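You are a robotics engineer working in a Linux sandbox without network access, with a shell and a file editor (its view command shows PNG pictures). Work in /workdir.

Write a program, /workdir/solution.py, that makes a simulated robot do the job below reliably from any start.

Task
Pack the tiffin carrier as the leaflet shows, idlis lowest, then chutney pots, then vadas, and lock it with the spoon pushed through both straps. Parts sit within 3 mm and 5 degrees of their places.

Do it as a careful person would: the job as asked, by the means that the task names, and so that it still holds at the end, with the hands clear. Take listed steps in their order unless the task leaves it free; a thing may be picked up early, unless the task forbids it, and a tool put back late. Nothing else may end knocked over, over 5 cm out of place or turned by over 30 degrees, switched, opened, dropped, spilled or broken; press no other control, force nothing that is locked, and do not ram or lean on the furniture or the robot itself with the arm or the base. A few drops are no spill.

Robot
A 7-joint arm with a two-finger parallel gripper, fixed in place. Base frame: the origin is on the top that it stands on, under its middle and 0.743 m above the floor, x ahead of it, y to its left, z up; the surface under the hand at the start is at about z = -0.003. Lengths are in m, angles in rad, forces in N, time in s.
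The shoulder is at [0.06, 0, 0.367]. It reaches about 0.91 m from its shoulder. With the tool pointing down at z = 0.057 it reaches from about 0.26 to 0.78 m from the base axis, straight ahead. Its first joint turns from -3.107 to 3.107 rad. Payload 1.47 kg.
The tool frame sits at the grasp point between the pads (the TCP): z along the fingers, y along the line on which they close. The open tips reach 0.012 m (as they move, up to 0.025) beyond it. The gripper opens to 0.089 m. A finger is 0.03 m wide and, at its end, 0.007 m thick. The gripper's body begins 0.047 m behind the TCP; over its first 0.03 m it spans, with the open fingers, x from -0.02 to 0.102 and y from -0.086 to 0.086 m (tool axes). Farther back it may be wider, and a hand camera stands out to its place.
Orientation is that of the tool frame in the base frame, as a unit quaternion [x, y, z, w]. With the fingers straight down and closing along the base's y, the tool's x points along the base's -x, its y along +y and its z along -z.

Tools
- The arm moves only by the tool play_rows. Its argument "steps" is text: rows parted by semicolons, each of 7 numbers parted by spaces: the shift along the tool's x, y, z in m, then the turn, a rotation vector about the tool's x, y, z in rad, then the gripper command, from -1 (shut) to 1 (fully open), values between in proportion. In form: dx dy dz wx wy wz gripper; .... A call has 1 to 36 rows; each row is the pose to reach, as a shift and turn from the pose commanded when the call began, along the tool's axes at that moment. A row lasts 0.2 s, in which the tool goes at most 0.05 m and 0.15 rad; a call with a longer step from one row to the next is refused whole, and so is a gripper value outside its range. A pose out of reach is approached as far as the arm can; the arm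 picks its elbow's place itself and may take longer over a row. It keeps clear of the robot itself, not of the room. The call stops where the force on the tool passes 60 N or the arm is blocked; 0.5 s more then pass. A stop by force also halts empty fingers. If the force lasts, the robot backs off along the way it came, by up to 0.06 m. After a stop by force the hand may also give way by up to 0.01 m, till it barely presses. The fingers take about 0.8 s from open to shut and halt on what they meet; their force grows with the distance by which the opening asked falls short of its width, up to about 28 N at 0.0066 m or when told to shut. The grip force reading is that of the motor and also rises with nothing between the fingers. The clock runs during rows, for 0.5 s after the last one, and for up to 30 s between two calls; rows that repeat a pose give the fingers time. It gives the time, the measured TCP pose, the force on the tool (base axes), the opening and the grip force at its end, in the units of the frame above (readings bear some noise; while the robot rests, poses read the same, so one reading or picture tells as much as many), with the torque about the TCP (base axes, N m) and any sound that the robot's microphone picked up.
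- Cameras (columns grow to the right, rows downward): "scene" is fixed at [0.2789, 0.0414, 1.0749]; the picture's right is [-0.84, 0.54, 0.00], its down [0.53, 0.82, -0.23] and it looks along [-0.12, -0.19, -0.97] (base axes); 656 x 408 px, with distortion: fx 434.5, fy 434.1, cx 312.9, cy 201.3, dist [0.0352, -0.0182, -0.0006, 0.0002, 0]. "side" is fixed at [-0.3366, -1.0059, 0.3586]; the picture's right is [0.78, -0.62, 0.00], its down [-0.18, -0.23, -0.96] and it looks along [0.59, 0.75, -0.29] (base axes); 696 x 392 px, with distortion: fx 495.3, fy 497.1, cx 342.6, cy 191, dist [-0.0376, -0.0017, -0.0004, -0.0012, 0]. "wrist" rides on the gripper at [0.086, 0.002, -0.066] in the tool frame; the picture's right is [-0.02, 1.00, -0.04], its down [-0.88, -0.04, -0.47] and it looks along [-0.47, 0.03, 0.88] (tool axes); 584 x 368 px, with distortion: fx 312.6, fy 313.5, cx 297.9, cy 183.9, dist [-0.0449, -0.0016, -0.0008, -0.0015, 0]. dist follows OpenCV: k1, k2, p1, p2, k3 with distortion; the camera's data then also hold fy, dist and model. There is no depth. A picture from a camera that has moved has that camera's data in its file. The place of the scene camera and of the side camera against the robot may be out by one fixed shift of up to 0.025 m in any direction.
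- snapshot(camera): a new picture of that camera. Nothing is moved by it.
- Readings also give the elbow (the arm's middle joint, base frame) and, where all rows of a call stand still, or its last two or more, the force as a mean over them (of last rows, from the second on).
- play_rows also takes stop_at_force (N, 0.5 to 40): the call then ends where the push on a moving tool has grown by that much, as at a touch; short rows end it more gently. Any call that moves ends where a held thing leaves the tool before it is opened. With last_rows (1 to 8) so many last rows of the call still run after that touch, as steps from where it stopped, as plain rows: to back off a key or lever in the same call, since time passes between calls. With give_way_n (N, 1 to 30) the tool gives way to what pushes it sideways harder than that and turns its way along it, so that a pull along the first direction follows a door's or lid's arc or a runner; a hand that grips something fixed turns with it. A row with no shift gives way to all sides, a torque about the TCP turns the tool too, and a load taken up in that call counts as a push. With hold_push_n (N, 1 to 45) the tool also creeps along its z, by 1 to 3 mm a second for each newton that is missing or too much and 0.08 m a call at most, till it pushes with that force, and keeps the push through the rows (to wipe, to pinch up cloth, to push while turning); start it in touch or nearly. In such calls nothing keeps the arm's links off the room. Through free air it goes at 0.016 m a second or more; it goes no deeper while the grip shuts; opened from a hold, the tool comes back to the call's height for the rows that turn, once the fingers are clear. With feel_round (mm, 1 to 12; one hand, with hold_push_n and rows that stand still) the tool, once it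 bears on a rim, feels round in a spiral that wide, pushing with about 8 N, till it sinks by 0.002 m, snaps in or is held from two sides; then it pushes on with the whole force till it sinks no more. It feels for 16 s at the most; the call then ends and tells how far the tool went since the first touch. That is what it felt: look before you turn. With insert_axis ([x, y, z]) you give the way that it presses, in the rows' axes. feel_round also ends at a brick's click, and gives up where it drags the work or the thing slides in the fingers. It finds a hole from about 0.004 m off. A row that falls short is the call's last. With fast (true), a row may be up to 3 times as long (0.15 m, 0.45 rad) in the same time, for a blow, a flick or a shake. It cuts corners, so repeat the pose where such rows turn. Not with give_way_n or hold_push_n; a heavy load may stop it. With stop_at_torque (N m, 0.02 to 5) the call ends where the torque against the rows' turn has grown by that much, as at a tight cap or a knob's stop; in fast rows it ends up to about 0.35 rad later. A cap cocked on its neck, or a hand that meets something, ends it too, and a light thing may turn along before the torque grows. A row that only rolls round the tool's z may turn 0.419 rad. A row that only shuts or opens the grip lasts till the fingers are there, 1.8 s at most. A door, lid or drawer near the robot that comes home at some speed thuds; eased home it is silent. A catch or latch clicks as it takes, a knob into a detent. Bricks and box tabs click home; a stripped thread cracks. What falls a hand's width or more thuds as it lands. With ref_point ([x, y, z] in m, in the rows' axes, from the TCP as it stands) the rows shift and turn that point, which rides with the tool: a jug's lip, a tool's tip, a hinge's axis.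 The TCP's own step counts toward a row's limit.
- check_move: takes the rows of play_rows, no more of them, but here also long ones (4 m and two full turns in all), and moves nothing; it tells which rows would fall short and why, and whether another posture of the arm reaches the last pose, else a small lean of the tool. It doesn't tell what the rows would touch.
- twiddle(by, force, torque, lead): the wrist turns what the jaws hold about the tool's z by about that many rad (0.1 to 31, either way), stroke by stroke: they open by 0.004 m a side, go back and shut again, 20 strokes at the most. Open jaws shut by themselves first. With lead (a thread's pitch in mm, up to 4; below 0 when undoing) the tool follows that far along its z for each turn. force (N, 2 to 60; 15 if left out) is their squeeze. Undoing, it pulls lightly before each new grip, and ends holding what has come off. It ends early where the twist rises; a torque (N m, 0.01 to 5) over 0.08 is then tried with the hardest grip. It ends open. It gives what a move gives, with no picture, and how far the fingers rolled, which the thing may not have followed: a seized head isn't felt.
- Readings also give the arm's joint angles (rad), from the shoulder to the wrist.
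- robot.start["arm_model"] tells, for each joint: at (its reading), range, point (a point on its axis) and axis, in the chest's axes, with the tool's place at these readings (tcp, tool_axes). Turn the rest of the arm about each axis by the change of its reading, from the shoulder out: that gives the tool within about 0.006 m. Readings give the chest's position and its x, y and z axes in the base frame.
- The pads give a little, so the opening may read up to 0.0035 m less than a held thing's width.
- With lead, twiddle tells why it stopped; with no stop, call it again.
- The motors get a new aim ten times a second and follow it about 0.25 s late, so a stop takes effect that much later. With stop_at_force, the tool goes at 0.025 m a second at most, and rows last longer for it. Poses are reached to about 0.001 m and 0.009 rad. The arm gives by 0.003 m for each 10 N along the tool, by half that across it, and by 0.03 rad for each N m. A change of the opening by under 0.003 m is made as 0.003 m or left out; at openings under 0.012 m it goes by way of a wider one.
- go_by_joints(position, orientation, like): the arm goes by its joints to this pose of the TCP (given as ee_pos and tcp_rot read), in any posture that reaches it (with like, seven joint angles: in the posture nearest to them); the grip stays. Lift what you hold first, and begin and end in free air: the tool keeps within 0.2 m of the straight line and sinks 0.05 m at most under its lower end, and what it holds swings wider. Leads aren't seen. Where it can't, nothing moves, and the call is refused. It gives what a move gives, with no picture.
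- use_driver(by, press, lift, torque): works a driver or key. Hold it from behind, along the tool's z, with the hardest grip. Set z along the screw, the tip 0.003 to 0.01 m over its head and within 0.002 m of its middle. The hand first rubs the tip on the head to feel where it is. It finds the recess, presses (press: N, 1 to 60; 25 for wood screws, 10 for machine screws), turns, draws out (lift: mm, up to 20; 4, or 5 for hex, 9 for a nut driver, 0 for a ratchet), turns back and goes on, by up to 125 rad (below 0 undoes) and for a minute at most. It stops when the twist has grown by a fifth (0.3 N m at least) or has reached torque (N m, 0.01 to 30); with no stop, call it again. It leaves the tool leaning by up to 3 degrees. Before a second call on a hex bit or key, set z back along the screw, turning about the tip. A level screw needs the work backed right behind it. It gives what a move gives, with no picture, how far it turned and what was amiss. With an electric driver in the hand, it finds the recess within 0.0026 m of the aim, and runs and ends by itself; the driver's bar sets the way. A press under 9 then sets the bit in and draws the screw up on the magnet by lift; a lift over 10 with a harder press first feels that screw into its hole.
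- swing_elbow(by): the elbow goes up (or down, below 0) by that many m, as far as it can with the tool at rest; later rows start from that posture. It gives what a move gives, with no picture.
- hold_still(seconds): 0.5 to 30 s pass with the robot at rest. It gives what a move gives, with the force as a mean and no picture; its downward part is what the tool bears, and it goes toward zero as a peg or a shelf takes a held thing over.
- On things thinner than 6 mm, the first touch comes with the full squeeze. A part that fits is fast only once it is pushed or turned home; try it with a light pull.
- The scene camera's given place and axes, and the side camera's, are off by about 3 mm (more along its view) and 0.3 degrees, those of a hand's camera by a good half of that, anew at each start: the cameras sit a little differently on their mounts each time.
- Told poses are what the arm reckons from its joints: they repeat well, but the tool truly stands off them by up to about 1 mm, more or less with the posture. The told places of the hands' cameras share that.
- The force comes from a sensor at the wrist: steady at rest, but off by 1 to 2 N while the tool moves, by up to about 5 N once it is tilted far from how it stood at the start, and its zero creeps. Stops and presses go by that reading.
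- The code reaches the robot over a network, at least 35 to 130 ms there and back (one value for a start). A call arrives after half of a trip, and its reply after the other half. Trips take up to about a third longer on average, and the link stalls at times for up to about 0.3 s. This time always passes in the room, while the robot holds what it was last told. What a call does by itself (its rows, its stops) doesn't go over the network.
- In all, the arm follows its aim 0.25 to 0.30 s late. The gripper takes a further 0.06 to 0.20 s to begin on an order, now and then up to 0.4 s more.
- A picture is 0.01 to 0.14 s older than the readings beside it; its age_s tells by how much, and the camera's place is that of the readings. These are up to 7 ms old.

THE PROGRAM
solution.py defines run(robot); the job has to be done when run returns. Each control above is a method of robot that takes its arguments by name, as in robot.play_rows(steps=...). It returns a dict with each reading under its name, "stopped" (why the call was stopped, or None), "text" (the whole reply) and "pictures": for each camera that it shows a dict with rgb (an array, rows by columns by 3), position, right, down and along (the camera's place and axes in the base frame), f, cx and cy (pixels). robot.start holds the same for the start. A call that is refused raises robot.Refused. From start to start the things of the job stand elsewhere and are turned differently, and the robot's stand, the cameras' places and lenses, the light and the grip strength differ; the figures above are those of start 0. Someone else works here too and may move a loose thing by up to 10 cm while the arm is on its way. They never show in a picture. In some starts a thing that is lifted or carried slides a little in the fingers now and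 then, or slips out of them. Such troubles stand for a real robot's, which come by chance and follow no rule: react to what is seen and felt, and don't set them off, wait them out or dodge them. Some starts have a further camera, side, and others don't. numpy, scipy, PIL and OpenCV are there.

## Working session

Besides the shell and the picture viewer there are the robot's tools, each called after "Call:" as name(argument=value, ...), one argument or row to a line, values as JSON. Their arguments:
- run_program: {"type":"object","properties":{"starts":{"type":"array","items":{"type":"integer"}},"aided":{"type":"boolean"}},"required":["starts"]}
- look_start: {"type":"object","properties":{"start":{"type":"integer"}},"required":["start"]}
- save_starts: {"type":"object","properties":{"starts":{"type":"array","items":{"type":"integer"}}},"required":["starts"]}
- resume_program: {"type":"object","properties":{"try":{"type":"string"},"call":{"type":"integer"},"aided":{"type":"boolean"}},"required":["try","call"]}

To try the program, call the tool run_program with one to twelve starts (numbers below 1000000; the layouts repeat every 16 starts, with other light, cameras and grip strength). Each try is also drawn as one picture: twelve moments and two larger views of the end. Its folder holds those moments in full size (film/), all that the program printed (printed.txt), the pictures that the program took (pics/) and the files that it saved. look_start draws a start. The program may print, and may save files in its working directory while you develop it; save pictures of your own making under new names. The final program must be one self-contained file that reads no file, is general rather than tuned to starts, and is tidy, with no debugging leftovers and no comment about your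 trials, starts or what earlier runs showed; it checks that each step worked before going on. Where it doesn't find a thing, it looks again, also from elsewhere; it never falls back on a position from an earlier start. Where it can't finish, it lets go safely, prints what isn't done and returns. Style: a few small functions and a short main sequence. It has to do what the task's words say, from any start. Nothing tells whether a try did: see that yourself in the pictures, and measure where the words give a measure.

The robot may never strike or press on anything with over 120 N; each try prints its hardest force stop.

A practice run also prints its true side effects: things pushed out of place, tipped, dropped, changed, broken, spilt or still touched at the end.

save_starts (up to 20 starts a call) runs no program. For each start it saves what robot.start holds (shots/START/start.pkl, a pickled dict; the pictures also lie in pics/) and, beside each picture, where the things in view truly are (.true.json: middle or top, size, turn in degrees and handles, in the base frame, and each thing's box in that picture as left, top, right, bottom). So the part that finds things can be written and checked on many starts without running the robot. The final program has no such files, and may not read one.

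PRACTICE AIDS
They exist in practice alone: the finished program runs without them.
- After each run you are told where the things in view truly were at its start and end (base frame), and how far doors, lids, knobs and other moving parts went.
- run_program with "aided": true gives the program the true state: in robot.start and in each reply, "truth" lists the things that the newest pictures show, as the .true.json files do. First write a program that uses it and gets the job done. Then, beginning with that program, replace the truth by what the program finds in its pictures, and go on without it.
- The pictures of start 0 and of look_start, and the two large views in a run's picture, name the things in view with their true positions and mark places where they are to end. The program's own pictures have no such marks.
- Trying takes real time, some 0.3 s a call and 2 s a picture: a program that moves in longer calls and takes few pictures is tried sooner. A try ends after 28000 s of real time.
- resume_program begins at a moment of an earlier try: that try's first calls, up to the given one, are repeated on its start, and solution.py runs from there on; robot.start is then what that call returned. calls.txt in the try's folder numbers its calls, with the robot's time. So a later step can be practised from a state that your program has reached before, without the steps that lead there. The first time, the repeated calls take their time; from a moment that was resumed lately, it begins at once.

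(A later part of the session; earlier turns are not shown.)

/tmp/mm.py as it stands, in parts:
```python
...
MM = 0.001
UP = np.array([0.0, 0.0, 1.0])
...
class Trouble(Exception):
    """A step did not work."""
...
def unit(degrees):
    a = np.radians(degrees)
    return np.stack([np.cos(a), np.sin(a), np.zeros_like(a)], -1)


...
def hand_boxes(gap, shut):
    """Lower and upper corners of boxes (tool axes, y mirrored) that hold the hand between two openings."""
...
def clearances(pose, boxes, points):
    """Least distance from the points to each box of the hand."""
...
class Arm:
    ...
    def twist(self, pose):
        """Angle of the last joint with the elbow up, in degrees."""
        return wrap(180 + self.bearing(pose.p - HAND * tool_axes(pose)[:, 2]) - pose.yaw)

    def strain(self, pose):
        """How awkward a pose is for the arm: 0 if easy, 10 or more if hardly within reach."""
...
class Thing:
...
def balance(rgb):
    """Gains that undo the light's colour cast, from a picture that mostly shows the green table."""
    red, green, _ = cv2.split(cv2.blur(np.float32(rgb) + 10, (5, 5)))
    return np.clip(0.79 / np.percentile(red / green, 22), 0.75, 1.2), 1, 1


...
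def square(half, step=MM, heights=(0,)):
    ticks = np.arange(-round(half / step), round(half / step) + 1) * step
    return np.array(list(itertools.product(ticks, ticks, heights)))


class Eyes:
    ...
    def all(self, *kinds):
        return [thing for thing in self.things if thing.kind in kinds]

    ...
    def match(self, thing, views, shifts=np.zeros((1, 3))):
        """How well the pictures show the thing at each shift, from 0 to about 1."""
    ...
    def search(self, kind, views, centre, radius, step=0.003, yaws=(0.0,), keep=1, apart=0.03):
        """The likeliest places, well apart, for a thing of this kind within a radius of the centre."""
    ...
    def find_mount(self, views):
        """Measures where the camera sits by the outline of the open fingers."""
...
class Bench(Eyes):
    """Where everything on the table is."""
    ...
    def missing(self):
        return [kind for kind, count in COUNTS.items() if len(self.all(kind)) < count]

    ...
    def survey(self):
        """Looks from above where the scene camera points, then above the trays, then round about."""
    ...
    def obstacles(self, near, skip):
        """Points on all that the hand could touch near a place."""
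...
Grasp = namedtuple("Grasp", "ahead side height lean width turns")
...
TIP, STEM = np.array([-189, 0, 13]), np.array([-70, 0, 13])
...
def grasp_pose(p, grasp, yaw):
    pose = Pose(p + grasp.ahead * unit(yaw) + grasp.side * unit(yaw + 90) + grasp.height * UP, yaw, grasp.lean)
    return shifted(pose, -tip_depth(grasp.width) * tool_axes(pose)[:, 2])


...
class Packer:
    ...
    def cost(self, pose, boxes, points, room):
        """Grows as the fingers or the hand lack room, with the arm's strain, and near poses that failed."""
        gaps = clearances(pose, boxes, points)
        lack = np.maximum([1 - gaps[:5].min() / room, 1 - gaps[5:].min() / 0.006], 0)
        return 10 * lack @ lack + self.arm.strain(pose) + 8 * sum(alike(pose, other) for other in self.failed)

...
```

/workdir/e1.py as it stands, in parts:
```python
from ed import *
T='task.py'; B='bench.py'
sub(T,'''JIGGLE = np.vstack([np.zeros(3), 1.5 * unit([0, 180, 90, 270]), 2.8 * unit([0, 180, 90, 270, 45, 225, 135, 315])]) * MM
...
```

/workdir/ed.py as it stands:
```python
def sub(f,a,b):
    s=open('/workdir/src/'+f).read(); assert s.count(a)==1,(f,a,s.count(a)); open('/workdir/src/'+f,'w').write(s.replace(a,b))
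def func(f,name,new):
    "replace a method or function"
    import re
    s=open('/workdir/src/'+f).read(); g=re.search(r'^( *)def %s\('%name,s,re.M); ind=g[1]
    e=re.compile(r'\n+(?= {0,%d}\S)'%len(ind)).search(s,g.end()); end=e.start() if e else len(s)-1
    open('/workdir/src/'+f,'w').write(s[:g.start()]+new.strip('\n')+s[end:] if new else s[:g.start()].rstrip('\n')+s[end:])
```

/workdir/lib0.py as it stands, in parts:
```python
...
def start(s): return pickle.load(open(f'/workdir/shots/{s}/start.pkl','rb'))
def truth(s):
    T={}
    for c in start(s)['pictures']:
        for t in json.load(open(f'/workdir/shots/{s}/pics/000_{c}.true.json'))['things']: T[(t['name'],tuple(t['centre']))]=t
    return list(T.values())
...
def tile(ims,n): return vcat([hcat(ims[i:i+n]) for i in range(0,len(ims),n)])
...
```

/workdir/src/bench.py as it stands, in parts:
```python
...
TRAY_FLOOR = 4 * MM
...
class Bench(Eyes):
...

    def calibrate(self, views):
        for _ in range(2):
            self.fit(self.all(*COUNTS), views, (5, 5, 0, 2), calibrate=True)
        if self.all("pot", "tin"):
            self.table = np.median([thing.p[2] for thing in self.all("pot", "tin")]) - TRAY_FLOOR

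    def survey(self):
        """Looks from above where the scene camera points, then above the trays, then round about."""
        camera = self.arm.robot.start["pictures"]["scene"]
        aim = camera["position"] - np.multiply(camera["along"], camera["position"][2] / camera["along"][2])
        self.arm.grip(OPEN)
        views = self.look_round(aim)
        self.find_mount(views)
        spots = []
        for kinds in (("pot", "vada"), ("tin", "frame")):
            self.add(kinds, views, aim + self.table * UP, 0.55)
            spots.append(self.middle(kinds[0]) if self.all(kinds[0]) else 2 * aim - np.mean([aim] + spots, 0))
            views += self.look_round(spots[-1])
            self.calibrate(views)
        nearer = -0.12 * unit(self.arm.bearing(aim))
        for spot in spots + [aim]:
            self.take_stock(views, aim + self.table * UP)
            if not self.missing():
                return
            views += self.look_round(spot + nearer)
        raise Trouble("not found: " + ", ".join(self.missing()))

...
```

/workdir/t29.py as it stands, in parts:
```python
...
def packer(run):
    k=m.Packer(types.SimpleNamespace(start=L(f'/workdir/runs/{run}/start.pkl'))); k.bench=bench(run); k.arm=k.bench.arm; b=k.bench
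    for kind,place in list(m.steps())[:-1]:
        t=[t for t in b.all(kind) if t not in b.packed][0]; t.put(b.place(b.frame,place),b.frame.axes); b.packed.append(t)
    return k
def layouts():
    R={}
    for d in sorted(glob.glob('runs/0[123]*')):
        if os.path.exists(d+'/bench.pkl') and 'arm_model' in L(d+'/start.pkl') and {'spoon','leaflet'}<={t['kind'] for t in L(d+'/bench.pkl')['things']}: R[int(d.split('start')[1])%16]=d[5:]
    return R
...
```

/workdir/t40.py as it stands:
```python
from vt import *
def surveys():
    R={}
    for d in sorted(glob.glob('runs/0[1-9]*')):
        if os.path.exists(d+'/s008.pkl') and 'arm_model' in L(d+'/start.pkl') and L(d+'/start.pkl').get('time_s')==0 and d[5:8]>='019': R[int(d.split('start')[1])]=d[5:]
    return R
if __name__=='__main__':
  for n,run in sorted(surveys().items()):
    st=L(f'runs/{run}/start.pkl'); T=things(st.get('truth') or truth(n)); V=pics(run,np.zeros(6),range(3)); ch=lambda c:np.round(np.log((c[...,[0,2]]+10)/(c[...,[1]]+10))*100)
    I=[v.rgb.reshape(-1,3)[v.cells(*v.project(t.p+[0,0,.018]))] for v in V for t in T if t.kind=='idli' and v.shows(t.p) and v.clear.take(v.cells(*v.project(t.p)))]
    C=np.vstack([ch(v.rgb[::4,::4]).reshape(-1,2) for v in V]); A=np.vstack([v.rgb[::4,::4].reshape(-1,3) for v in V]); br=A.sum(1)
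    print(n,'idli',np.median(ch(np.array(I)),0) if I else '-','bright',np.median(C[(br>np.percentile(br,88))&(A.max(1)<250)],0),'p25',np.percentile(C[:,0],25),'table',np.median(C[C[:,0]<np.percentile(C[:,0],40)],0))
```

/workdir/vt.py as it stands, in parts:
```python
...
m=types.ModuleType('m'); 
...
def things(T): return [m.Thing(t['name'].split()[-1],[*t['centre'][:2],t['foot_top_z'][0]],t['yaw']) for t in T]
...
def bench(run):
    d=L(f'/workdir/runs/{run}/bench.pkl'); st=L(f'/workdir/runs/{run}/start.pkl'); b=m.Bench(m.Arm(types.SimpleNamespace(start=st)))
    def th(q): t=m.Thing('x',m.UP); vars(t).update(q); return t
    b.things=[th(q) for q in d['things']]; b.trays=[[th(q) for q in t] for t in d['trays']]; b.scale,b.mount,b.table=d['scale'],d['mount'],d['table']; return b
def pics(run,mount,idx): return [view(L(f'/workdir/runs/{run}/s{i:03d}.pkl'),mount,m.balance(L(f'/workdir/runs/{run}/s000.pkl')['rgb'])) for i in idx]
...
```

```bash
cd /workdir && python3 - <<'EOF'
from t29 import *
for r in ('041_start25',layouts()[9],layouts()[1],layouts()[14]):
    k=packer(r); b=k.bench; sp=b.all('spoon')[0]; MM=.001; print(r, sp.p, sp.yaw)
    ways = [m.Grasp(m.STEM[0] * b.scale * m.unit(end)[0], 0, (4 + abs(lean) / 5) * MM, lean, 9 * b.scale, (end,)) for lean in (0, -15, 12, 22, 33) for end in (0, 180)]
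    pts=b.obstacles(sp.p,sp)
    for g in ways:
        pose=m.grasp_pose(sp.p,g,sp.yaw+g.turns[0]); B=m.hand_boxes(g.width+.014,g.width)
        print(g.lean,g.turns,'c%.1f strain %.1f twist %.0f'%(k.cost(pose,B,pts,.003),k.arm.strain(pose),k.arm.twist(pose)),np.round(m.clearances(pose,B,pts)*1000).astype(int))
EOF
```

```text
041_start25 [0.23 0.02 0.  ] 86.37233284983095
0 (0,) c83.7 strain 30.3 twist 78 [-4 -2  5 20 20 20 20 20 20 20 20 20 20 20 20 20]
0 (180,) c84.5 strain 31.1 twist -102 [-4 -2  5 20 20 20 20 20 20 20 20 20 20 20 20 20]
-15 (0,) c51.4 strain 15.3 twist 58 [-3 -2  5 20 20 20 20 20 20 20 20 20 20 20 20 20]
-15 (180,) c69.2 strain 30.6 twist -79 [-3 -2  5 20 20 20 20 20 20 20 20 20 20 20 20 20]
12 (0,) c74.0 strain 32.4 twist 97 [-3 -2  5 20 20 20 20 20 20 20 20 20 20 20 20 20]
12 (180,) c60.1 strain 20.6 twist -118 [-3 -2  5 20 20 20 20 20 20 20 20 20 20 20 20 20]
22 (0,) c59.2 strain 26.8 twist 111 [-2 -2  5 20 20 20 20 20 20 20 20 20 20 20 20 20]
22 (180,) c36.0 strain 6.8 twist -129 [-2 -2  5 20 20 20 20 20 20 20 20 20 20 20 20 20]
33 (0,) c47.3 strain 15.5 twist 123 [-2 -2  5 20 20 20 20 20 20 20 20 20 20 20 20 20]
33 (180,) c29.5 strain 2.3 twist -137 [-2 -2  5 20 20 20 20 20 20 20 20 20 20 20 20 20]
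037_start9 [0.23 0.02 0.  ] 86.36262224107296
0 (0,) c30.2 strain 30.1 twist 78 [ 3  3  5 20 20 20 20 20 20 20 20 20 20 20 20 20]
0 (180,) c30.9 strain 30.9 twist -102 [ 3  3  5 20 20 20 20 20 20 20 20 20 20 20 20 20]
-15 (0,) c15.2 strain 15.2 twist 58 [ 3  3  5 20 20 20 20 20 20 20 20 20 20 20 20 20]
-15 (180,) c30.4 strain 30.4 twist -79 [ 3  3  5 20 20 20 20 20 20 20 20 20 20 20 20 20]
12 (0,) c32.2 strain 32.1 twist 97 [ 3  3  5 20 20 20 20 20 20 20 20 20 20 20 20 20]
12 (180,) c20.5 strain 20.4 twist -118 [ 3  3  5 20 20 20 20 20 20 20 20 20 20 20 20 20]
22 (0,) c26.6 strain 26.5 twist 111 [ 3  3  5 20 20 20 20 20 20 20 20 20 20 20 20 20]
22 (180,) c6.7 strain 6.7 twist -129 [ 3  3  5 20 20 20 20 20 20 20 20 20 20 20 20 20]
33 (0,) c15.2 strain 15.2 twist 123 [ 3  3  5 20 20 20 20 20 20 20 20 20 20 20 20 20]
33 (180,) c2.3 strain 2.3 twist -137 [ 3  3  5 20 20 20 20 20 20 20 20 20 20 20 20 20]
019_start1 [ 0.22  0.12 -0.  ] 80.31681933534337
0 (0,) c57.3 strain 44.6 twist 119 [ 6  6  5 20 20 16  9 -1  3 13 20 20 20 18 20 14]
0 (180,) c56.0 strain 43.2 twist -61 [ 6  6  5 20 20 16  9 -1  3 13 20 20 20 20 20 14]
-15 (0,) c83.2 strain 54.6 twist 92 [ 6  6  5 20 19 12  5 -4 -1 10 20 20 20 13 20 -3]
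-15 (180,) c22.2 strain 18.3 twist -43 [ 6  6  5 20 20 17 11  2  6 16 20 20 20 20 20 20]
12 (0,) c31.1 strain 25.8 twist 135 [ 6  6  5 20 20 17 10  2  5 16 20 20 20 20 20 20]
12 (180,) c77.1 strain 53.6 twist -82 [ 6  6  5 20 19 12  5 -3  0 11 20 20 20 20 20 -3]
22 (0,) c9.7 strain 6.9 twist 143 [ 7  7  6 20 20 18 11  3  8 18 20 20 20 20 20 20]
22 (180,) c91.0 strain 53.5 twist -101 [ 6  6  5 20 17 11  3 -6 -2  7 20 20 20 20 20 -3]
33 (0,) c3.6 strain 2.6 twist 149 [ 7  7  5 20 20 18 14  4 10 19 20 20 20 20 20 20]
33 (180,) c82.9 strain 45.1 twist -119 [ 6  6  5 18 14  7  1 -6 -6  4 17 17 20 20 20 -3]
037_start14 [ 0.26  0.06 -0.  ] 67.60220486145862
0 (0,) c49.7 strain 34.1 twist 114 [ 0 -1  5 20 20 20 20 20 20 20 20 20 20 20 20 20]
0 (180,) c48.5 strain 33.0 twist -66 [ 0 -1  5 20 20 20 20 20 20 20 20 20 20 20 20 20]
-15 (0,) c52.3 strain 41.3 twist 89 [ 0  0  5 20 20 20 20 14 15 20 20 20 20 10 20 20]
-15 (180,) c27.0 strain 11.4 twist -49 [ 0 -1  4 20 20 20 20 20 20 20 20 20 20 20 20 20]
12 (0,) c33.7 strain 18.1 twist 129 [ 0 -1  4 20 20 20 20 20 20 20 20 20 20 20 20 20]
12 (180,) c53.1 strain 40.9 twist -86 [ 0  0  5 20 20 20 20 16 17 20 20 20 20 20 20 20]
22 (0,) c19.3 strain 3.8 twist 137 [-1 -1  4 20 20 20 20 20 20 20 20 20 20 20 20 20]
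22 (180,) c48.8 strain 39.8 twist -102 [ 0  0  5 20 20 20 18 13 11 18 20 20 20 20 20 20]
33 (0,) c17.9 strain 2.3 twist 144 [ 0 -1  4 20 20 20 20 20 20 20 20 20 20 20 20 20]
33 (180,) c40.3 strain 31.6 twist -117 [ 0  0  5 20 20 18 13  7  4 11 19 15 20 20 20 20]
```

```bash
cd /workdir && ./rs 041_start31; grep -n -E "^(track frame|LOST|track tin|RESULT|NUDGE|stock frame|GAUGE|seat)" runs/041_start31/log.txt | sed -E 's/ +/ /g; s/ t0.0//; s/ tilt0//' | cut -c1-150 | awk '{print}' | grep -v -E "track frame.*\+[1-9]" | head -90
```

```text
31: ~ t1.7/1.6 > t1.4/2.1 i0.6/1.6 i1.3/1.6 i1.8/2.6 > i0.6/0.8 i0.2/1.6 t0.9/1.0 p1.2/1.0 p0.3/0.6 p0.4/0.8 t2.9/2.4 > t1.1/1.6 v0.2/1.7 v0.5/1.2 v1.4/3.1 ~ l3.5/3.2 > l1.5/1.1 ~ h0.9/1.5 ~ s1.2
48:stock frame[ 336.3 -283.2 -9.8] y98.0 s0.43 ERR [-0.7 -0.2 -0.8] dyaw-0.0
98:track frame[ 336.7 -283.6 -9.8] y98.0 s0.46 by [ 0. -0. 0.] ERR [-0.3 -0.6 -0.8] dyaw-0.0 was0.46 +0
99:GAUGE 0.5 ERR [-0.3 -0.6 -0.8] dyaw-0.0
109:track tin[367.4 -72.8 -5.8] y0.0 s0.33 by [ 0.7 -0.6 0. ] ERR [ 0.4 -0.8 0.2] was0.28 +0
114:track tin[367.6 -72.9 -5.8] y0.0 s0.34 by [ 0.1 -0.1 0. ] ERR [ 0.6 -0.9 0.2] was0.32 +0
120:track tin[368. -74.2 -5.8] y0.0 s0.30 by [ 0.3 -1.6 0. ] ERR [ 1. -1.2 0.2] was0.16 +0
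128:track tin[ 335.1 -283.6 184.1] y-32.0 t0.3 s0.38 by [ 0. -0.1 0.7] ERR [ 0.1 -0.6 1.1] was0.20 +0
139:seat 5.6 [-0.1 -0.4 1.1]
144:seat 5.6 [-0. -0.1 1.3]
149:seat 5.6 [-0.3 0.2 0.7]
154:seat 5.8 [-0.1 -0.3 0.9]
159:seat 5.8 [-0.2 0.1 0.9]
164:seat 5.8 [-0.4 0.2 1.2]
169:seat 7.9 [-0.1 0. 0.2]
174:seat 5.5 [ 0.2 -0.3 1.1]
179:seat 5.8 [-0.2 -0.4 1.1]
184:seat 5.7 [-0.2 0. 1.2]
189:seat 5.5 [-0. 0.1 1. ]
194:seat 8.2 [-0.2 -0.3 -0.1]
199:seat 5.5 [-0.3 -0.3 1. ]
216:track frame[ 337.5 -282.7 -9.8] y98.4 s0.38 by [ 0. -0. -0.] ERR [-0.5 -0.7 -0.8] dyaw0.4 was0.38 +0
217:track tin[ 339.2 -282.8 -6.1] y-31.9 s0.39 by [0. 0.9 0. ] ERR [ 0.2 0.2 -0.1] was0.33 +0
218:RESULT tin seen [ 1.7 -0.2 0. ] 1.7 TRUE [ 1. -1. -0.7] 1.6
219:NUDGE tin [-1.7 0.2 -0. ]
264:track frame[ 337.6 -282.3 -9.8] y98.4 s0.41 by [ 0. 0. -0.] ERR [-0.4 -0.3 -0.8] dyaw0.4 was0.41 +0
265:track tin[ 336.2 -282.5 -6.1] y-31.9 s0.37 by [-2.2 0.3 0. ] ERR [ 0.2 -0.5 -0.1] was0.27 +0
266:RESULT tin seen [-1.4 -0.1 0. ] 1.4 TRUE [-2. 0. -0.7] 2.1
342:track frame[ 337.6 -282.5 -9.8] y98.4 s0.37 by [ 0. -0.1 -0. ] ERR [-0.4 -0.5 -0.8] dyaw0.4 was0.38 +0
343:track tin[ 336.2 -282.4 -6.1] y-31.9 s0.44 by [-0. 0.1 0. ] ERR [ 0.2 -0.4 -0.1] was0.45 +0
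346:RESULT idli seen [-0.6 -0.1 -0. ] 0.6 TRUE [-1.5 -0.5 -0.3] 1.6
415:track frame[ 337.6 -282.5 -9.8] y98.4 s0.33 by [ 0. 0.1 -0. ] ERR [-0.4 -0.5 -0.8] dyaw0.4 was0.33 +0
416:track tin[ 336.2 -282.6 -6.1] y-31.9 s0.43 by [-0. -0.1 0. ] ERR [ 0.2 -0.6 -0.1] was0.42 +0
422:RESULT idli seen [-1.3 -0.2 -0. ] 1.3 TRUE [-1.5 -0.5 -0.3] 1.6
484:track frame[ 337.7 -282.2 -9.8] y98.4 s0.27 by [ 0. 0. -0.] ERR [-0.3 -0.2 -0.8] dyaw0.4 was0.26 +0
485:track tin[ 336.2 -282.4 -6.1] y-32.0 s0.38 by [-0.1 0. 0. ] ERR [ 0.2 -0.4 -0.1] was0.38 +0
494:RESULT idli seen [-1.8 0.4 0. ] 1.8 TRUE [-2.5 0.5 -0.3] 2.6
495:NUDGE idli [ 1.8 -0.4 -0. ]
545:track frame[ 337.6 -282.4 -9.8] y98.4 s0.29 by [-0.1 0. -0. ] ERR [-0.4 -0.4 -0.8] dyaw0.4 was0.29 +0
546:track tin[ 336.4 -282.6 -6.1] y-31.9 s0.41 by [0.3 0. 0. ] ERR [ 0.4 -0.6 -0.1] was0.40 +0
555:RESULT idli seen [0.5 0.3 0. ] 0.6 TRUE [-0.5 0.5 -0.3] 0.8
617:track frame[ 337.6 -282.5 -9.8] y98.4 s0.24 by [ 0. -0. -0.] ERR [-0.4 -0.5 -0.8] dyaw0.4 was0.25 +0
618:track tin[ 336.4 -282.6 -6.1] y-31.9 s0.41 by [0. 0. 0.] ERR [ 0.4 -0.6 -0.1] was0.41 +0
630:RESULT idli seen [-0.2 0. -0. ] 0.2 TRUE [-1.5 -0.5 -0.3] 1.6
640:track tin[372.3 65.2 -5.8] y0.0 s0.37 by [ 0.8 -0.3 0. ] ERR [0.3 0.2 0.2] was0.34 +0
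645:track tin[372.4 65.1 -5.8] y0.0 s0.34 by [ 0.1 -0.1 0. ] ERR [0.4 0.1 0.2] was0.32 +0
651:track tin[373.5 65. -5.8] y0.0 s0.28 by [ 1.1 -1. 0. ] ERR [0.5 0. 0.2] was0.23 +0
659:track tin[ 336.6 -284.2 183.7] y-51.7 t0.9 s0.35 by [-1.2 -0.2 0.1] ERR [-1.4 -1.2 -0.3] was0.23 +0
668:seat 2.7 [-0.4 0.1 0.1]
683:track frame[ 337.7 -282.7 -9.8] y98.4 s0.40 by [0. 0. 0.] ERR [-0.3 -0.7 -0.8] dyaw0.4 was0.40 +0
684:LOST tin[ 333.4 -283.4 -6.1] y-31.9 s0.06 by [-3.1 -0.6 -0. ] ERR [-2.6 -1.4 -0.1] was-0.00 +0
685:track tin[ 336.7 -282.6 31.2] y-51.7 s0.38 by [0.1 0. 0. ] ERR [-0.3 -0.6 -0.8] was0.38 +0
686:RESULT tin seen [-0.9 0.1 0. ] 0.9 TRUE [-1. 0. 0.] 1.0
736:track frame[ 337.8 -282.6 -9.8] y98.4 s0.40 by [ 0. -0. -0.] ERR [-0.2 -0.6 -0.8] dyaw0.4 was0.40 +0
737:track tin[ 336.9 -282.4 31.2] y-51.7 s0.36 by [0. 0.1 0. ] ERR [-0.1 -0.4 -0.8] was0.36 +0
739:RESULT pot seen [ 1.2 -0.4 0. ] 1.2 TRUE [-0.2 -0.8 -0.6] 1.0
789:track frame[ 337.6 -282.6 -9.8] y98.4 s0.43 by [ 0. 0. -0.] ERR [-0.4 -0.6 -0.8] dyaw0.4 was0.43 +0
790:track tin[ 336.7 -282.5 31.2] y-51.7 s0.36 by [-0. -0. 0.] ERR [-0.3 -0.5 -0.8] was0.37 +0
794:RESULT pot seen [0. 0.3 0. ] 0.3 TRUE [-0.2 -0.2 -0.6] 0.6
844:track frame[ 337.5 -282.6 -9.8] y98.4 s0.42 by [-0. -0.1 -0. ] ERR [-0.5 -0.6 -0.8] dyaw0.4 was0.42 +0
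845:track tin[ 336.8 -282.4 31.2] y-51.7 s0.39 by [0.2 0.1 0. ] ERR [-0.2 -0.4 -0.8] was0.37 +0
851:RESULT pot seen [-0.4 -0.1 0. ] 0.4 TRUE [-0.6 -0. -0.6] 0.8
862:track tin[217.4 47.5 -5.8] y0.0 s0.32 by [-0.5 -0.5 0. ] ERR [-0.6 -0.5 0.2] was0.30 +0
867:track tin[218. 47.4 -5.8] y0.0 s0.36 by [ 0.6 -0. 0. ] ERR [ 0. -0.6 0.2] was0.22 +0
873:track tin[214.8 45.7 -5.8] y0.0 s0.22 by [-3.2 -1.8 0. ] ERR [-4.2 -3.3 0.2] tilt1 was0.13 +0
882:track tin[ 333.2 -282.7 183.6] y-21.1 t0.3 s0.25 by [-0.6 0.2 -0.2] ERR [-4.8 -0.7 -0.4] tilt1 was0.23 +0
891:seat 8.9 [-1. 0.3 0.4]
896:seat 8.5 [-1. 0.1 1.3]
901:seat 8.6 [-0.7 0.4 -0.1]
906:seat 4.0 [-0.7 0.5 1.4]
911:seat 8.6 [-1.4 0. 0.8]
916:seat 4.7 [-0.5 -0.2 -0.2]
921:seat 8.1 [-0.9 0.6 0.4]
926:seat 4.1 [-0.9 0.6 1.6]
931:seat 7.6 [-0.9 0.2 0.1]
936:seat 4.3 [-1. 0.4 1.5]
941:seat 4.3 [-0.7 0.2 1. ]
946:seat 3.8 [-0.9 0.6 1. ]
951:seat 7.7 [-1.3 0.2 0.6]
968:track frame[ 337.8 -283. -9.8] y99.4 s0.32 by [-0. -0. -0.] ERR [-0.2 0. -0.8] dyaw0.4 was0.32 +0
969:LOST tin[ 337.1 -282.7 31.2] y-50.7 s0.00 by [0. 0. 0.] ERR [-3.9 -0.7 -0.8] was0.00 +0
970:track tin[ 340.3 -281.5 68.4] y-21.4 s0.39 by [ 5.4 2.2 -0. ] ERR [ 2.3 -0.5 0.4] tilt3 was0.18 +0
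971:RESULT tin seen [ 2.5 1.5 -0. ] 2.9 TRUE [ 0. 2. -1.2] 2.4 tilt3
972:NUDGE tin [-2.5 -1.5 0. ]
1008:track frame[ 337.9 -283. -9.8] y99.4 s0.33 by [ 0. -0. -0.] ERR [-0.1 0. -0.8] dyaw0.4 was0.32 +0
1009:track tin[ 334.6 -285.7 31.2] y-50.8 s0.22 by [-2.5 -3. 0. ] ERR [-4.4 -2.7 -0.8] was0.13 +0
1010:track tin[ 338.8 -282.4 68.4] y-21.4 s0.36 by [-0.3 -0.2 -0. ] ERR [1.8 0.6 0.4] tilt4 was0.37 +0
1011:RESULT tin seen [ 0.9 0.6 -0. ] 1.1 TRUE [-1. 0. -1.2] 1.6 tilt4
1094:track frame[ 337.9 -282.9 -9.8] y99.4 s0.33 by [-0. 0. -0.] ERR [-0.1 0.1 -0.8] dyaw0.4 was0.31 +0
1095:track tin[ 339. -282.5 68.4] y-21.3 s0.36 by [ 0.1 -0.2 -0. ] ERR [2. 0.5 0.4] tilt4 was0.33 +0
1097:RESULT vada seen [-0.1 -0.2 0. ] 0.2 TRUE [ 1.2 -0.4 1.2] 1.7 tilt4
```

```bash
cd /workdir && cat vt.py | head -70; cat /tmp/s0.txt /tmp/s1.txt; M=1 ./lg 041_start31 60 100 | grep -v "snap" | cut -c1-150 | head -50
```

```text
import sys,types,time,os
from lib0 import *
m=types.ModuleType('m'); 
def load(*parts):
    src=''.join(open(f'/workdir/src/{p}.py').read() for p in parts); open('/tmp/mm.py','w').write(src); exec(compile(src,'/tmp/mm.py','exec'),m.__dict__)
    m.Thing.__repr__=lambda s:'%s%s y%.1f t%.1f s%.2f'%(s.kind,np.round(s.p*1000,1),s.yaw,s.tilt,s.score)
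load('motion','shapes','vision','bench'); m.log=m.true_of=lambda *a:None
np.set_printoptions(precision=2,suppress=True,linewidth=170)
def view(c,mount=np.zeros(6),gains=(1,1,1)):
    a=types.SimpleNamespace(p=np.array(c['ee']),axes=Rot.from_quat(c['rot']).as_matrix(),gap=c['gap']); v=m.View(c,a,mount,gains); v.c=c; v.arm=a; return v
def things(T): return [m.Thing(t['name'].split()[-1],[*t['centre'][:2],t['foot_top_z'][0]],t['yaw']) for t in T]
def survey(r,idx=None):
    mt=np.load(f'/tmp/ba{r}.npy'); C=[L(f) for f in sorted(glob.glob(f'/workdir/runs/007_start{r}/s[0-9]*.pkl'))]
    T=truth(r); u=[t for t in T if 'frame' in t['name']][0]['size'][2]/175
    return [view(c,mt) for i,c in enumerate(C) if idx is None or i in idx],things(T),u
def draw(v,ths,u,zoom=3,crop=True,pad=8,size=None):
    U=[v.project(list(eyes(u).outline(t,v))[0]) for t in ths]; A=np.vstack(U); H,W=v.clear.shape
    x0,y0=np.clip(A.min(0)-pad,0,[W-20,H-20]).astype(int) if crop else (0,0); x1,y1=np.clip(A.max(0)+pad,20,[W,H]).astype(int) if crop else (W,H)
    if size: zoom=size/max(x1-x0,y1-y0)
    im=cv2.resize(((v.rgb[y0:y1,x0:x1,::-1]/255)**.75*255).astype(np.uint8),None,fx=zoom,fy=zoom,interpolation=cv2.INTER_CUBIC)
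    for p,ok in zip(A,v.clear.take(v.cells(*A.T))): cv2.circle(im,tuple((((p-[x0,y0]+.5)*zoom-.5)*16).clip(-1e6,1e6).astype(int).tolist()),18,(0,0,255) if ok else (255,0,0),-1,cv2.LINE_AA,4)
    return im
def eyes(u):
    if not np.isscalar(u): return u
    e=m.Eyes(None); e.scale=u; return e
def vortho(v,o,a,b,ur,vr,res,grid=.02,gamma=.8):
    c=dict(v.c); A=np.linalg.inv(v.lens)@v.matrix; c.update(position=v.p,right=A[0],down=A[1],along=A[2]); return ortho(c,o,a,b,ur,vr,res,grid,gamma)
def bench(run):
    d=L(f'/workdir/runs/{run}/bench.pkl'); st=L(f'/workdir/runs/{run}/start.pkl'); b=m.Bench(m.Arm(types.SimpleNamespace(start=st)))
    def th(q): t=m.Thing('x',m.UP); vars(t).update(q); return t
    b.things=[th(q) for q in d['things']]; b.trays=[[th(q) for q in t] for t in d['trays']]; b.scale,b.mount,b.table=d['scale'],d['mount'],d['table']; return b
def pics(run,mount,idx): return [view(L(f'/workdir/runs/{run}/s{i:03d}.pkl'),mount,m.balance(L(f'/workdir/runs/{run}/s000.pkl')['rgb'])) for i in idx]
def errs(b,T):
    TT=things(T); out=[]
    for k in m.COUNTS:
        E=[min((t.p-q.p for q in TT if q.kind==k),key=np.linalg.norm)*1000 for t in b.all(k) if k!='spoon']
        out.append('%s %.2f'%(k,min([t.score for t in b.all(k)]+[9]))+(' %.1f/%+.1f'%(m.span(np.array(E)).max(),np.mean(E,0)[2]) if E else ''))
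    f=[t for t in T if 'frame' in t['name']][0]
    return '; '.join(out)+' | sc%.3f tb%+.1f'%(b.scale/f['size'][2]*175,(b.table-f['foot_top_z'][0])*1000)
import re
def tracks(run):
    "list of (snap index, Thing, step index)"
    out=[]; k=None; step=-1
    for l in open(f'/workdir/runs/{run}/log.txt'):
        if ' snap ' in l: k=int(l.split()[-1][1:])
        if l.startswith('PLAN'): step+=1
        g=re.match(r'(track|LOST) (\w+)\[([^]]*)\] y(\S+)',l)
        if g: out.append((k,m.Thing(g[2],np.array(g[3].split(),float)/1000,float(g[4])),step))
    return out
0 g0.91 e1.2 p77 v74 t44 f42 l50 h52 s49 i65 L82 y47 (-219 -26) rim44
2 g1.00 e1.7 p74 v65 t42 f42 l41 h56 s49 i77 L68 y58 (-224 7) rim48
4 g1.03 e1.4 p78 v63 t40 f40 l41 h54 s50 i79 L77 y46 (-126 -31) rim37
7 g0.97 e1.3 p75 v71 t40 f46 l54 h53 s51 i79 L81 y-58 (-188 30) rim41
9 g0.93 e2.1 p76 v73 t41 f45 l44 h60 s52 i80 L73 y52 (-180 -10) rim44
11 g0.96 e1.2 p73 v69 t39 f45 l34 h54 s47 i69 L81 y-24 (-190 0) rim38
13 g0.98 e4.5 p68 v74 t34 f40 l39 h50 s41 i77 L76 y-50 (-238 12) rim40
15 g1.00 e1.2 p75 v75 t42 f45 l44 h49 s49 i78 L78 y58 (-210 -27) rim42
17 g1.08 e1.3 p73 v67 t35 f42 l35 h61 s45 i74 L80 y40 (-139 -27) rim42
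19 g1.00 e1.4 p74 v72 t40 f41 l36 h48 s41 i66 L76 y-6 (-220 -12) rim37
24 g0.91 e1.9 p79 v77 t44 f45 l40 h57 s56 i81 L76 y45 (-202 -39) rim42
26 g1.06 e1.6 p78 v75 t39 f38 l49 h59 s52 i67 L77 y56 (-161 -60) rim43
31 MISSING ['frame', 'lid', 'handle', 'spoon', 'idli']
53 g1.00 e1.9 p80 v73 t42 f45 l51 h52 s54 i76 L71 y-1 (-211 -19) rim42
1 g1.02 e2.2 p75 v70 t37 f39 l38 h57 s42 i76 L75 y40 (-139 -27) rim38
3 g0.90 e1.4 p78 v72 t39 f42 l32 h46 s45 i66 L73 y-6 (-220 -11) rim37
6 g0.85 e1.7 p77 v62 t39 f42 l51 h61 s49 i62 L78 y52 (-120 -6) rim40
8 g1.04 e0.8 p68 v73 t42 f48 l41 h55 s42 i79 L73 y45 (-202 -40) rim45
10 g0.99 e1.3 p72 v73 t42 f47 l50 h54 s48 i68 L78 y56 (-159 -51) rim47
12 g0.93 e1.8 p74 v62 t37 f36 l42 h49 s39 i62 L76 y-46 (-150 20) rim50
14 g1.06 e1.0 p71 v69 t35 f42 l33 h52 s46 i68 L84 y-62 (-239 0) rim38
16 g0.98 e1.3 p69 v70 t37 f38 l42 h45 s53 i68 L75 y47 (-219 -26) rim35
18 g0.85 e2.4 p75 v66 t38 f40 l47 h52 s47 i75 L69 y55 (-225 -15) rim43
20 g0.91 e1.7 p82 v67 t44 f47 l42 h56 s49 i77 L75 y46 (-126 -31) rim46
25 g1.05 e2.3 p73 v71 t38 f44 l35 h56 s51 i80 L78 y52 (-180 -10) rim36
28 g1.08 e1.0 p73 v74 t36 f42 l45 h51 s39 i65 L74 y-46 (-150 20) rim49
37 g1.00 e0.7 p79 v64 t40 f45 l47 h56 s49 i78 L72 y-1 (-201 -20) rim45
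 #60 play 4 [339.2 -285.7 47.9] y138.1 l-0.2 F [0.0, -0.4, -0.2] M [0.05, 0.0, -0.01] g0.0/18.3 
 #61 play 9 [338.7 -286.2 250.4] y138.1 l-0.2 F [0.1, -0.1, 0.2] M [0.01, 0.01, 0.0] g0.0/18.1 
 #62 play 1 [338.8 -286.3 250.2] y138.1 l-0.2 F [-0.02, -0.08, 0.21] M [0.01, 0.01, 0.0] g88.8/0.0 
 pose c0.0 66 [0.055 0. 0.26 18. 0.089]
 #63 play 4 [338.8 -286.3 330.] y138.1 l-0.2 F [-0.3, -0.2, -0.1] M [0.04, -0.05, -0.01] g88.8/0.0 
 #64 go_b [280. -266.6 329.6] y164.0 l18.0 F [0.5, 0.0, 0.2] M [0.01, 0.05, -0.04] g88.8/0.0 
 #66 play 3 [279.4 -267.5 261.9] y163.9 l17.9 F [0.0, -0.3, 0.2] M [0.06, -0.01, -0.03] g88.8/0.1 
 #67 hold [279.5 -267.2 261.9] y164.0 l17.9 F [-0.01, -0.42, 0.49] M [0.08, 0.01, -0.02] g88.8/0.1 
track frame[336.7 -283.6 -9.8] y98.0 s0.46 by [0.4 -0.4 0.] ERR [-0.3 -0.6 -0.8] dyaw-0.0 was0.42 +1
track frame[336.7 -283.6 -9.8] y98.0 s0.46 by [0. -0. 0.] ERR [-0.3 -0.6 -0.8] dyaw-0.0 was0.46 +0
GAUGE 0.5 ERR [-0.3 -0.6 -0.8] dyaw-0.0
STATE 68
PLAN tin[366.7 -72.2 -5.8] y0.0 s0.38 c0.0 [-0. 0.0559 0.0178 0. 0.0028] [160. 0.014 30. 0.]
 #69 play 1 [279.5 -267.2 261.8] y163.9 l17.9 F [-0.01, -0.41, 0.46] M [0.08, 0.0, -0.02] g16.7/0.0 
 #70 play 3 [279.7 -267.2 330.9] y164.0 l17.9 F [-0.1, 0.0, 0.2] M [0.01, -0.02, -0.05] g16.7/0.1 
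 #71 go_b [348.1 -124.3 329.9] y160.1 l0.2 F [-0.1, 0.0, 0.3] M [0.0, -0.01, 0.0] g16.7/0.2 
 #73 play 8 [346.6 -124.5 136.7] y160.1 l-0.1 F [-0.3, 0.2, 0.4] M [-0.04, -0.05, 0.0] g16.7/0.0 
 #74 hold [346.4 -124.5 137.3] y160.1 l0.0 F [-0.19, -0.11, 0.11] M [0.01, -0.03, 0.0] g16.7/0.0 
track tin[367.4 -72.8 -5.8] y0.0 s0.33 by [0.7 -0.6 0.] ERR [0.4 -0.8 0.2] was0.28 +0
 #76 play 1 [348.2 -125.8 137.2] y160.1 l0.0 F [-0.4, -0.1, 0.2] M [0.02, -0.07, 0.0] g16.7/0.0 
 #77 play 15 @3 [348.1 -125.1 66.8] y160.1 l0.0 F [-0.1, 0.4, -0.1] M [-0.07, -0.02, 0.0] g16.7/0.0 
 #78 hold [348.2 -125.2 67.] y160.1 l0.0 F [-0.16, 0.45, -0.06] M [-0.07, -0.03, 0.0] g16.7/0.2 
track tin[367.6 -72.9 -5.8] y0.0 s0.34 by [0.1 -0.1 0.] ERR [0.6 -0.9 0.2] was0.32 +0
 #80 play 1 [348.2 -125.2 67.] y160.1 l0.0 F [-0.1, 0.4, 0.0] M [-0.07, -0.03, 0.0] g16.7/0.0 
 #81 play 10 @3 [349.3 -125.4 37.1] y160.1 l0.0 F [-0.1, 0.0, 0.2] M [0.0, -0.02, 0.0] g16.7/0.1 
 #82 play 1 [349.3 -125.4 36.9] y160.1 l0.0 F [-0.11, -0.05, 0.29] M [0.0, 0.0, -0.02] g5.1/26.4 
 #83 hold [349.3 -125.4 36.9] y160.1 l0.0 F [-0.02, -0.02, 0.3] M [-0.01, 0.02, 0.01] g5.1/26.9 
track tin[368. -74.2 -5.8] y0.0 s0.30 by [0.3 -1.6 0.] ERR [1. -1.2 0.2] was0.16 +0
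 #85 play 7 [348.7 -124.8 96.7] y160.1 l0.0 F [0.0, -0.2, -0.8] M [-0.01, 0.03, 0.0] g5.1/26.7 
 #86 play 10 [348.7 -125.5 330.6] y160.1 l0.0 F [-0.2, -0.2, -0.7] M [-0.03, -0.02, 0.0] g5.1/26.9 
 #87 go_b [293.4 -317.6 330.] y128.0 l0.2 F [-0.2, 0.1, -0.5] M [-0.05, 0.02, -0.01] g5.1/26.7 
 #89 play 5 [291.8 -317.3 225.8] y128.0 l0.1 F [0.2, 0.2, -0.4] M [-0.08, 0.07, -0.01] g5.1/27.1 
 #90 hold [292. -316.9 225.9] y128.0 l0.2 F [0.16, 0.07, -0.49] M [-0.05, 0.06, 0.0] g5.1/26.9 
track tin[335.1 -283.6 184.1] y-32.0 t0.3 s0.38 by [0. -0.1 0.7] ERR [0.1 -0.6 1.1] was0.20 +0
SLID
shows 0.40 ERR [-0.3 -0.6 -0.8] dyaw-0.0
 #92 play 4 [293.7 -318.7 207.2] y128.0 l0.1 F [-0.3, 0.0, -0.7] M [-0.03, 0.0, -0.01] g5.1/25.9 
 #93 hold [293.6 -318.6 207.1] y128.0 l0.1 F [-0.26, -0.04, -0.7] M [-0.02, 0.01, 0.0] g5.1/26.7 
 #94 play 1 [293.6 -318.3 212.] y128.0 l0.2 F [-0.3, -0.1, -0.8] M [-0.02, -0.01, -0.01] g5.1/26.2 
 #95 play 1 [293.3 -316.6 212.9] y128.0 l0.2 F [-0.2, -0.2, -0.8] M [0.0, 0.0, -0.01] g5.1/26.1 
 #96 play 36 @3 [293.2 -317.4 71.] y128.0 l0.2 F [-0.3, -0.1, -0.6] M [-0.02, 0.0, 0.0] g5.1/26.5 
 #97 play 6 @3 [293.8 -317.2 47.4] y128.0 l0.2 F [-0.3, 0.0, -0.8] M [-0.04, -0.01, 0.0] g5.1/26.8 
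 #98 play 9 @3 [293.5 -317.4 41.3] y128.0 l0.1 F [-0.1, -0.4, 0.3] M [0.03, -0.01, 0.0] g5.1/26.8 TOUCH8
 #99 hold [293.4 -317.3 41.3] y128.0 l0.1 F [-0.14, -0.36, 0.36] M [0.02, -0.01, 0.0] g5.1/26.6 
seat 5.6 [-0.1 -0.4 1.1]
 #100 play 1 [293.7 -317.2 47.4] y128.0 l0.2 F [-0.5, -0.3, -1.1] M [0.0, -0.04, 0.0] g5.1/26.9 
```

```bash
cd /workdir && python3 - <<'EOF'
from t40 import *
run=surveys()[31]; print(run, len(glob.glob(f'runs/{run}/s0*.pkl'))); b=bench(run); V=pics(run,b.mount,range(9)); print([round(float(m.balance(v.c['rgb'])[0]),2) for v in V])
f=b.frame; b.things.remove(f)
for k in ('base','frame'):
    t=m.Thing(k,f.p,f.yaw); print(k,b.match(t,V),[round(b.match(t,[v])[0],2) for v in V])
print(b.search('base',V,f.p+[0,0,.002],.55,keep=25))
cv2.imwrite('/tmp/a.png',tile([cv2.resize(v.c['rgb'][...,::-1],None,fx=.7,fy=.7) for v in V],3))
EOF
head -50 runs/041_start31/log.txt | grep -c snap
```

```text
041_start31 100
[0.95, 0.95, 0.95, 0.95, 0.95, 0.95, 0.92, 0.95, 0.93]
base [0.46] [np.float64(0.41), np.float64(0.49), np.float64(0.41), np.float64(0.36), np.float64(0.39), np.float64(0.41), np.float64(0.0), np.float64(0.42), np.float64(0.31)]
frame [0.43] [np.float64(0.31), np.float64(0.43), np.float64(0.36), np.float64(0.36), np.float64(0.38), np.float64(0.36), np.float64(0.0), np.float64(0.41), np.float64(0.35)]
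[base[ 336.3 -283.2   -7.8] y0.0 t0.0 s0.44, base[258.3 298.8  -7.8] y0.0 t0.0 s0.23, base[216.3 -85.2  -7.8] y0.0 t0.0 s0.23, base[ 438.3 -808.2   -7.8] y0.0 t0.0 s0.20, base[216.3  46.8  -7.8] y0.0 t0.0 s0.20, base[366.3 -73.2  -7.8] y0.0 t0.0 s0.19, base[375.3  61.8  -7.8] y0.0 t0.0 s0.19, base[ 486.3 -454.2   -7.8] y0.0 t0.0 s0.19, base[ 426.3 -460.2   -7.8] y0.0 t0.0 s0.18, base[ 546.3 -760.2   -7.8] y0.0 t0.0 s0.17, base[   9.3 -280.2   -7.8] y0.0 t0.0 s0.17, base[  42.3 -463.2   -7.8] y0.0 t0.0 s0.16, base[288.3 187.8  -7.8] y0.0 t0.0 s0.16, base[ 489.3 -313.2   -7.8] y0.0 t0.0 s0.16, base[  81.3 -679.2   -7.8] y0.0 t0.0 s0.16, base[ 114.3 -865.2   -7.8] y0.0 t0.0 s0.16, base[ 477.3 -241.2   -7.8] y0.0 t0.0 s0.16, base[  96.3 -775.2   -7.8] y0.0 t0.0 s0.16, base[  57.3 -550.2   -7.8] y0.0 t0.0 s0.16, base[  33.3 -415.2   -7.8] y0.0 t0.0 s0.16, base[  90.3 -730.2   -7.8] y0.0 t0.0 s0.16, base[ 723.3 -496.2   -7.8] y0.0 t0.0 s0.15, base[ 108.3 -829.2   -7.8] y0.0 t0.0 s0.15, base[ 543.3 -730.2   -7.8] y0.0 t0.0 s0.15, base[  63.3 -580.2   -7.8] y0.0 t0.0 s0.15]
9
```

```bash
cd /workdir && cat > t42.py <<'EOF'
from t40 import *
run=surveys()[int(sys.argv[1])]; print(bench(run).mount*1000,bench(run).scale)
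st=L(f'/workdir/runs/{run}/start.pkl'); b=m.Bench(m.Arm(types.SimpleNamespace(start=st))); b.arm.grip=lambda o:None; k=[0]
def lr(p):
    print('look',p*1000)
    if k[0]>=9: raise m.Trouble()
    k[0]+=3; return pics(run,b.mount,range(k[0]-3,k[0]))
b.look_round=lr; c=b.calibrate
def cal(v): print(' before',b.things); c(v); print(' after',[round(float(t.score),2) for t in b.things],b.mount*1000,b.scale,b.table)
b.calibrate=cal
try: b.survey()
except m.Trouble: print('MISSING',b.missing())
EOF
python3 t42.py 31 | sed -E 's/ t0.0//g; s/ y-?0.0//g; s/ +/ /g'
```

```text
[-2.32 2.13 1.3 -0.62 -3.51 -0.41] 0.0009313783188372199
look [ 343.82 -267.98 0. ]
look [ 484.27 -565.91 0. ]
 before [pot[ 453.9 -533. 2.4] s0.47, pot[ 514.6 -598.8 2.8] s0.47, vada[ 390.3 -460.6 -2.8] s0.54]
 after [0.42, 0.32, 0.48] [-2.84 1.83 1.31 -2.32 0.8 3.43] 0.0009707822687012253 -0.0016321836065515006
look [372.24 57.83 -1.63]
 before [pot[ 453.4 -535.3 -0.2] s0.42, pot[ 513.4 -600.5 4.9] s0.32, vada[ 389.1 -461.2 -4.8] s0.48, tin[372.2 57.8 -1.2] s0.23]
 after [0.71, 0.32, 0.5, 0.26] [-2.75 1.74 1.31 -2.69 -0.32 4.24] 0.0009517378305701408 -0.006782597446764196
 before [pot[ 459.1 -539.7 -7.8] s0.73, pot[ 521.6 -616.3 -6. ] s0.60, pot[ 408.4 -624.9 -6.8] s0.56, vada[ 503.8 -485. -8.8] s0.66, vada[ 392.5 -466. -8. ] s0.65, vada[ 460.1 -429.8 -8.3] s0.62, tin[372.4 66.1 -8.6] s0.37, tin[367.5 -71.9 -7.6] s0.34, tin[217.8 49.3 -7.5] s0.32]
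 after [0.8, 0.76, 0.71, 0.75, 0.73, 0.69, 0.42, 0.39, 0.42] [-2.22 2.15 1.31 -0.5 -3.77 -0.36] 0.0009347203013795008 -0.009934076054310343
look [ 397.02 -483.53 0. ]
MISSING ['frame', 'lid', 'handle', 'spoon', 'idli']
```

```bash
cd /workdir && cat ed.py && python3 - <<'EOF'
from ed import *
sub('bench.py','''    def calibrate(self, views):''','''    def guess_sizes(self, views, centre):
        """A first guess at the scale and at the table's height, by the likeliest pots and vadas."""
        things = [thing for kind in ("pot", "vada") for thing in self.search(kind, views, centre + TRAY_FLOOR * UP, 0.55, keep=2)]
        scores = {}
        for self.scale, z in itertools.product(np.arange(0.92, 1.09, 0.02) * MM, np.arange(-16, 17, 2) * MM):
            scores[self.scale, z] = sum(self.match(thing, views, square(0.018, 1.5 * MM, (z,))).max() for thing in things)
        self.scale, self.table = max(scores, key=scores.get)

    def calibrate(self, views):''')
sub('bench.py','''        self.find_mount(views)
''','''        self.find_mount(views)
        self.guess_sizes(views, aim)
''')
EOF
cat > t43.py <<'EOF'
from t40 import *
for n,run in sorted(surveys().items())[int(sys.argv[1])::2]:
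    st=L(f'/workdir/runs/{run}/start.pkl'); b=m.Bench(m.Arm(types.SimpleNamespace(start=st))); V=pics(run,b.mount,range(3)); b.find_mount(V)
    c=st['pictures']['scene']; aim=c["position"] - np.multiply(c["along"], c["position"][2] / c["along"][2]); t=time.process_time(); b.guess_sizes(V,aim)
    f=[t for t in st.get('truth') or truth(n) if 'frame' in t['name']][0]
    print(n,'sc %.2f/%.2f z %.0f/%.0f'%(b.scale*1000,f['size'][2]/.175,b.table*1000,f['foot_top_z'][0]*1000),'%.1fs'%(time.process_time()-t),end='; ',flush=True)
EOF
python3 t43.py 0 > /tmp/s0.txt & python3 t43.py 1; wait; cat /tmp/s0.txt
```

```text
def sub(f,a,b):
    s=open('/workdir/src/'+f).read(); assert s.count(a)==1,(f,a,s.count(a)); open('/workdir/src/'+f,'w').write(s.replace(a,b))
def func(f,name,new):
    "replace a method or function"
    import re
    s=open('/workdir/src/'+f).read(); g=re.search(r'^( *)def %s\('%name,s,re.M); ind=g[1]
    e=re.compile(r'\n+(?= {0,%d}\S)'%len(ind)).search(s,g.end()); end=e.start() if e else len(s)-1
    open('/workdir/src/'+f,'w').write(s[:g.start()]+new.strip('\n')+s[end:] if new else s[:g.start()].rstrip('\n')+s[end:])
1 sc 0.92/0.94 z 6/-7 0.9s; 3 sc 1.08/1.08 z -2/-5 0.9s; 6 sc 0.94/0.97 z -8/-6 1.0s; 8 sc 0.92/0.94 z -10/-5 0.9s; 10 sc 0.94/0.95 z -4/-5 0.9s; 12 sc 0.96/0.97 z -2/-2 0.9s; 14 sc 0.94/0.95 z -14/-8 1.0s; 16 sc 1.06/1.07 z -4/-3 0.9s; 18 sc 1.04/1.06 z 2/0 0.9s; 20 sc 0.98/0.99 z -8/-8 1.0s; 25 sc 0.92/0.93 z -4/0 0.9s; 28 sc 0.96/0.97 z 0/-2 0.9s; 37 sc 1.08/1.07 z -4/-3 0.9s; 0 sc 1.06/1.07 z -4/-3 0.9s; 2 sc 1.06/1.06 z 0/0 0.9s; 4 sc 0.98/0.99 z -8/-8 0.9s; 7 sc 0.92/0.97 z 0/-5 0.9s; 9 sc 0.92/0.93 z -2/0 0.9s; 11 sc 1.02/1.01 z -8/-3 0.9s; 13 sc 0.94/0.98 z -4/-8 0.9s; 15 sc 0.92/0.93 z -10/-9 0.8s; 17 sc 0.94/0.94 z -4/-7 0.9s; 19 sc 1.06/1.08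 z -4/-5 0.9s; 24 sc 0.94/0.94 z -10/-5 0.9s; 26 sc 0.96/0.95 z -6/-5 0.9s; 31 sc 0.92/0.93 z -12/-9 0.9s; 53 sc 1.06/1.07 z -2/-3 0.9s; 
```

```bash
cd /workdir && python3 - <<'EOF'
from ed import *
func('bench.py','guess_sizes','''    def guess_sizes(self, views, centre):
        """A first guess at the scale and at the table's height, by the likeliest round things."""
        things = [thing for kind in ("pot", "vada", "tin") for thing in self.search(kind, views, centre + TRAY_FLOOR * UP, 0.55, keep=3)]
        things, scores = things + self.search("base", views, centre, 0.55, keep=3), {}
        for self.scale, z in itertools.product(np.arange(0.92, 1.09, 0.02) * MM, np.arange(-16, 17, 2) * MM):
            scores[self.scale, z] = sum(self.match(thing, views, square(0.018, 1.5 * MM, (z,))).max() for thing in things)
        self.scale, self.table = max(scores, key=scores.get)''')
EOF
python3 t43.py 0 > /tmp/s0.txt & python3 t43.py 1; wait; cat /tmp/s0.txt
```

```text
1 sc 0.94/0.94 z -10/-7 3.4s; 3 sc 1.08/1.08 z -4/-5 3.4s; 6 sc 0.98/0.97 z -10/-6 3.3s; 8 sc 0.94/0.94 z -8/-5 3.1s; 10 sc 0.96/0.95 z -4/-5 3.3s; 12 sc 0.98/0.97 z -2/-2 3.2s; 14 sc 0.96/0.95 z -12/-8 3.3s; 16 sc 1.06/1.07 z -4/-3 3.3s; 18 sc 1.06/1.06 z 0/0 3.3s; 20 sc 0.98/0.99 z -10/-8 3.4s; 25 sc 0.94/0.93 z -6/0 3.5s; 28 sc 0.96/0.97 z 0/-2 3.6s; 37 sc 1.06/1.07 z -4/-3 3.2s; 0 sc 1.08/1.07 z -6/-3 3.4s; 2 sc 1.06/1.06 z 0/0 3.4s; 4 sc 1.00/0.99 z -8/-8 3.3s; 7 sc 0.96/0.97 z -4/-5 3.3s; 9 sc 0.92/0.93 z -2/0 3.4s; 11 sc 1.02/1.01 z -8/-3 3.3s; 13 sc 0.98/0.98 z -8/-8 3.4s; 15 sc 0.94/0.93 z -10/-9 3.3s; 17 sc 0.94/0.94 z -6/-7 3.3s; 19 sc 1.08/1.08 z -6/-5 3.5s; 24 sc 0.94/0.94 z -8/-5 3.5s; 26 sc 0.96/0.95 z -8/-5 3.4s; 31 sc 0.94/0.93 z -12/-9 3.5s; 53 sc 1.06/1.07 z -2/-3 3.4s; 
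```

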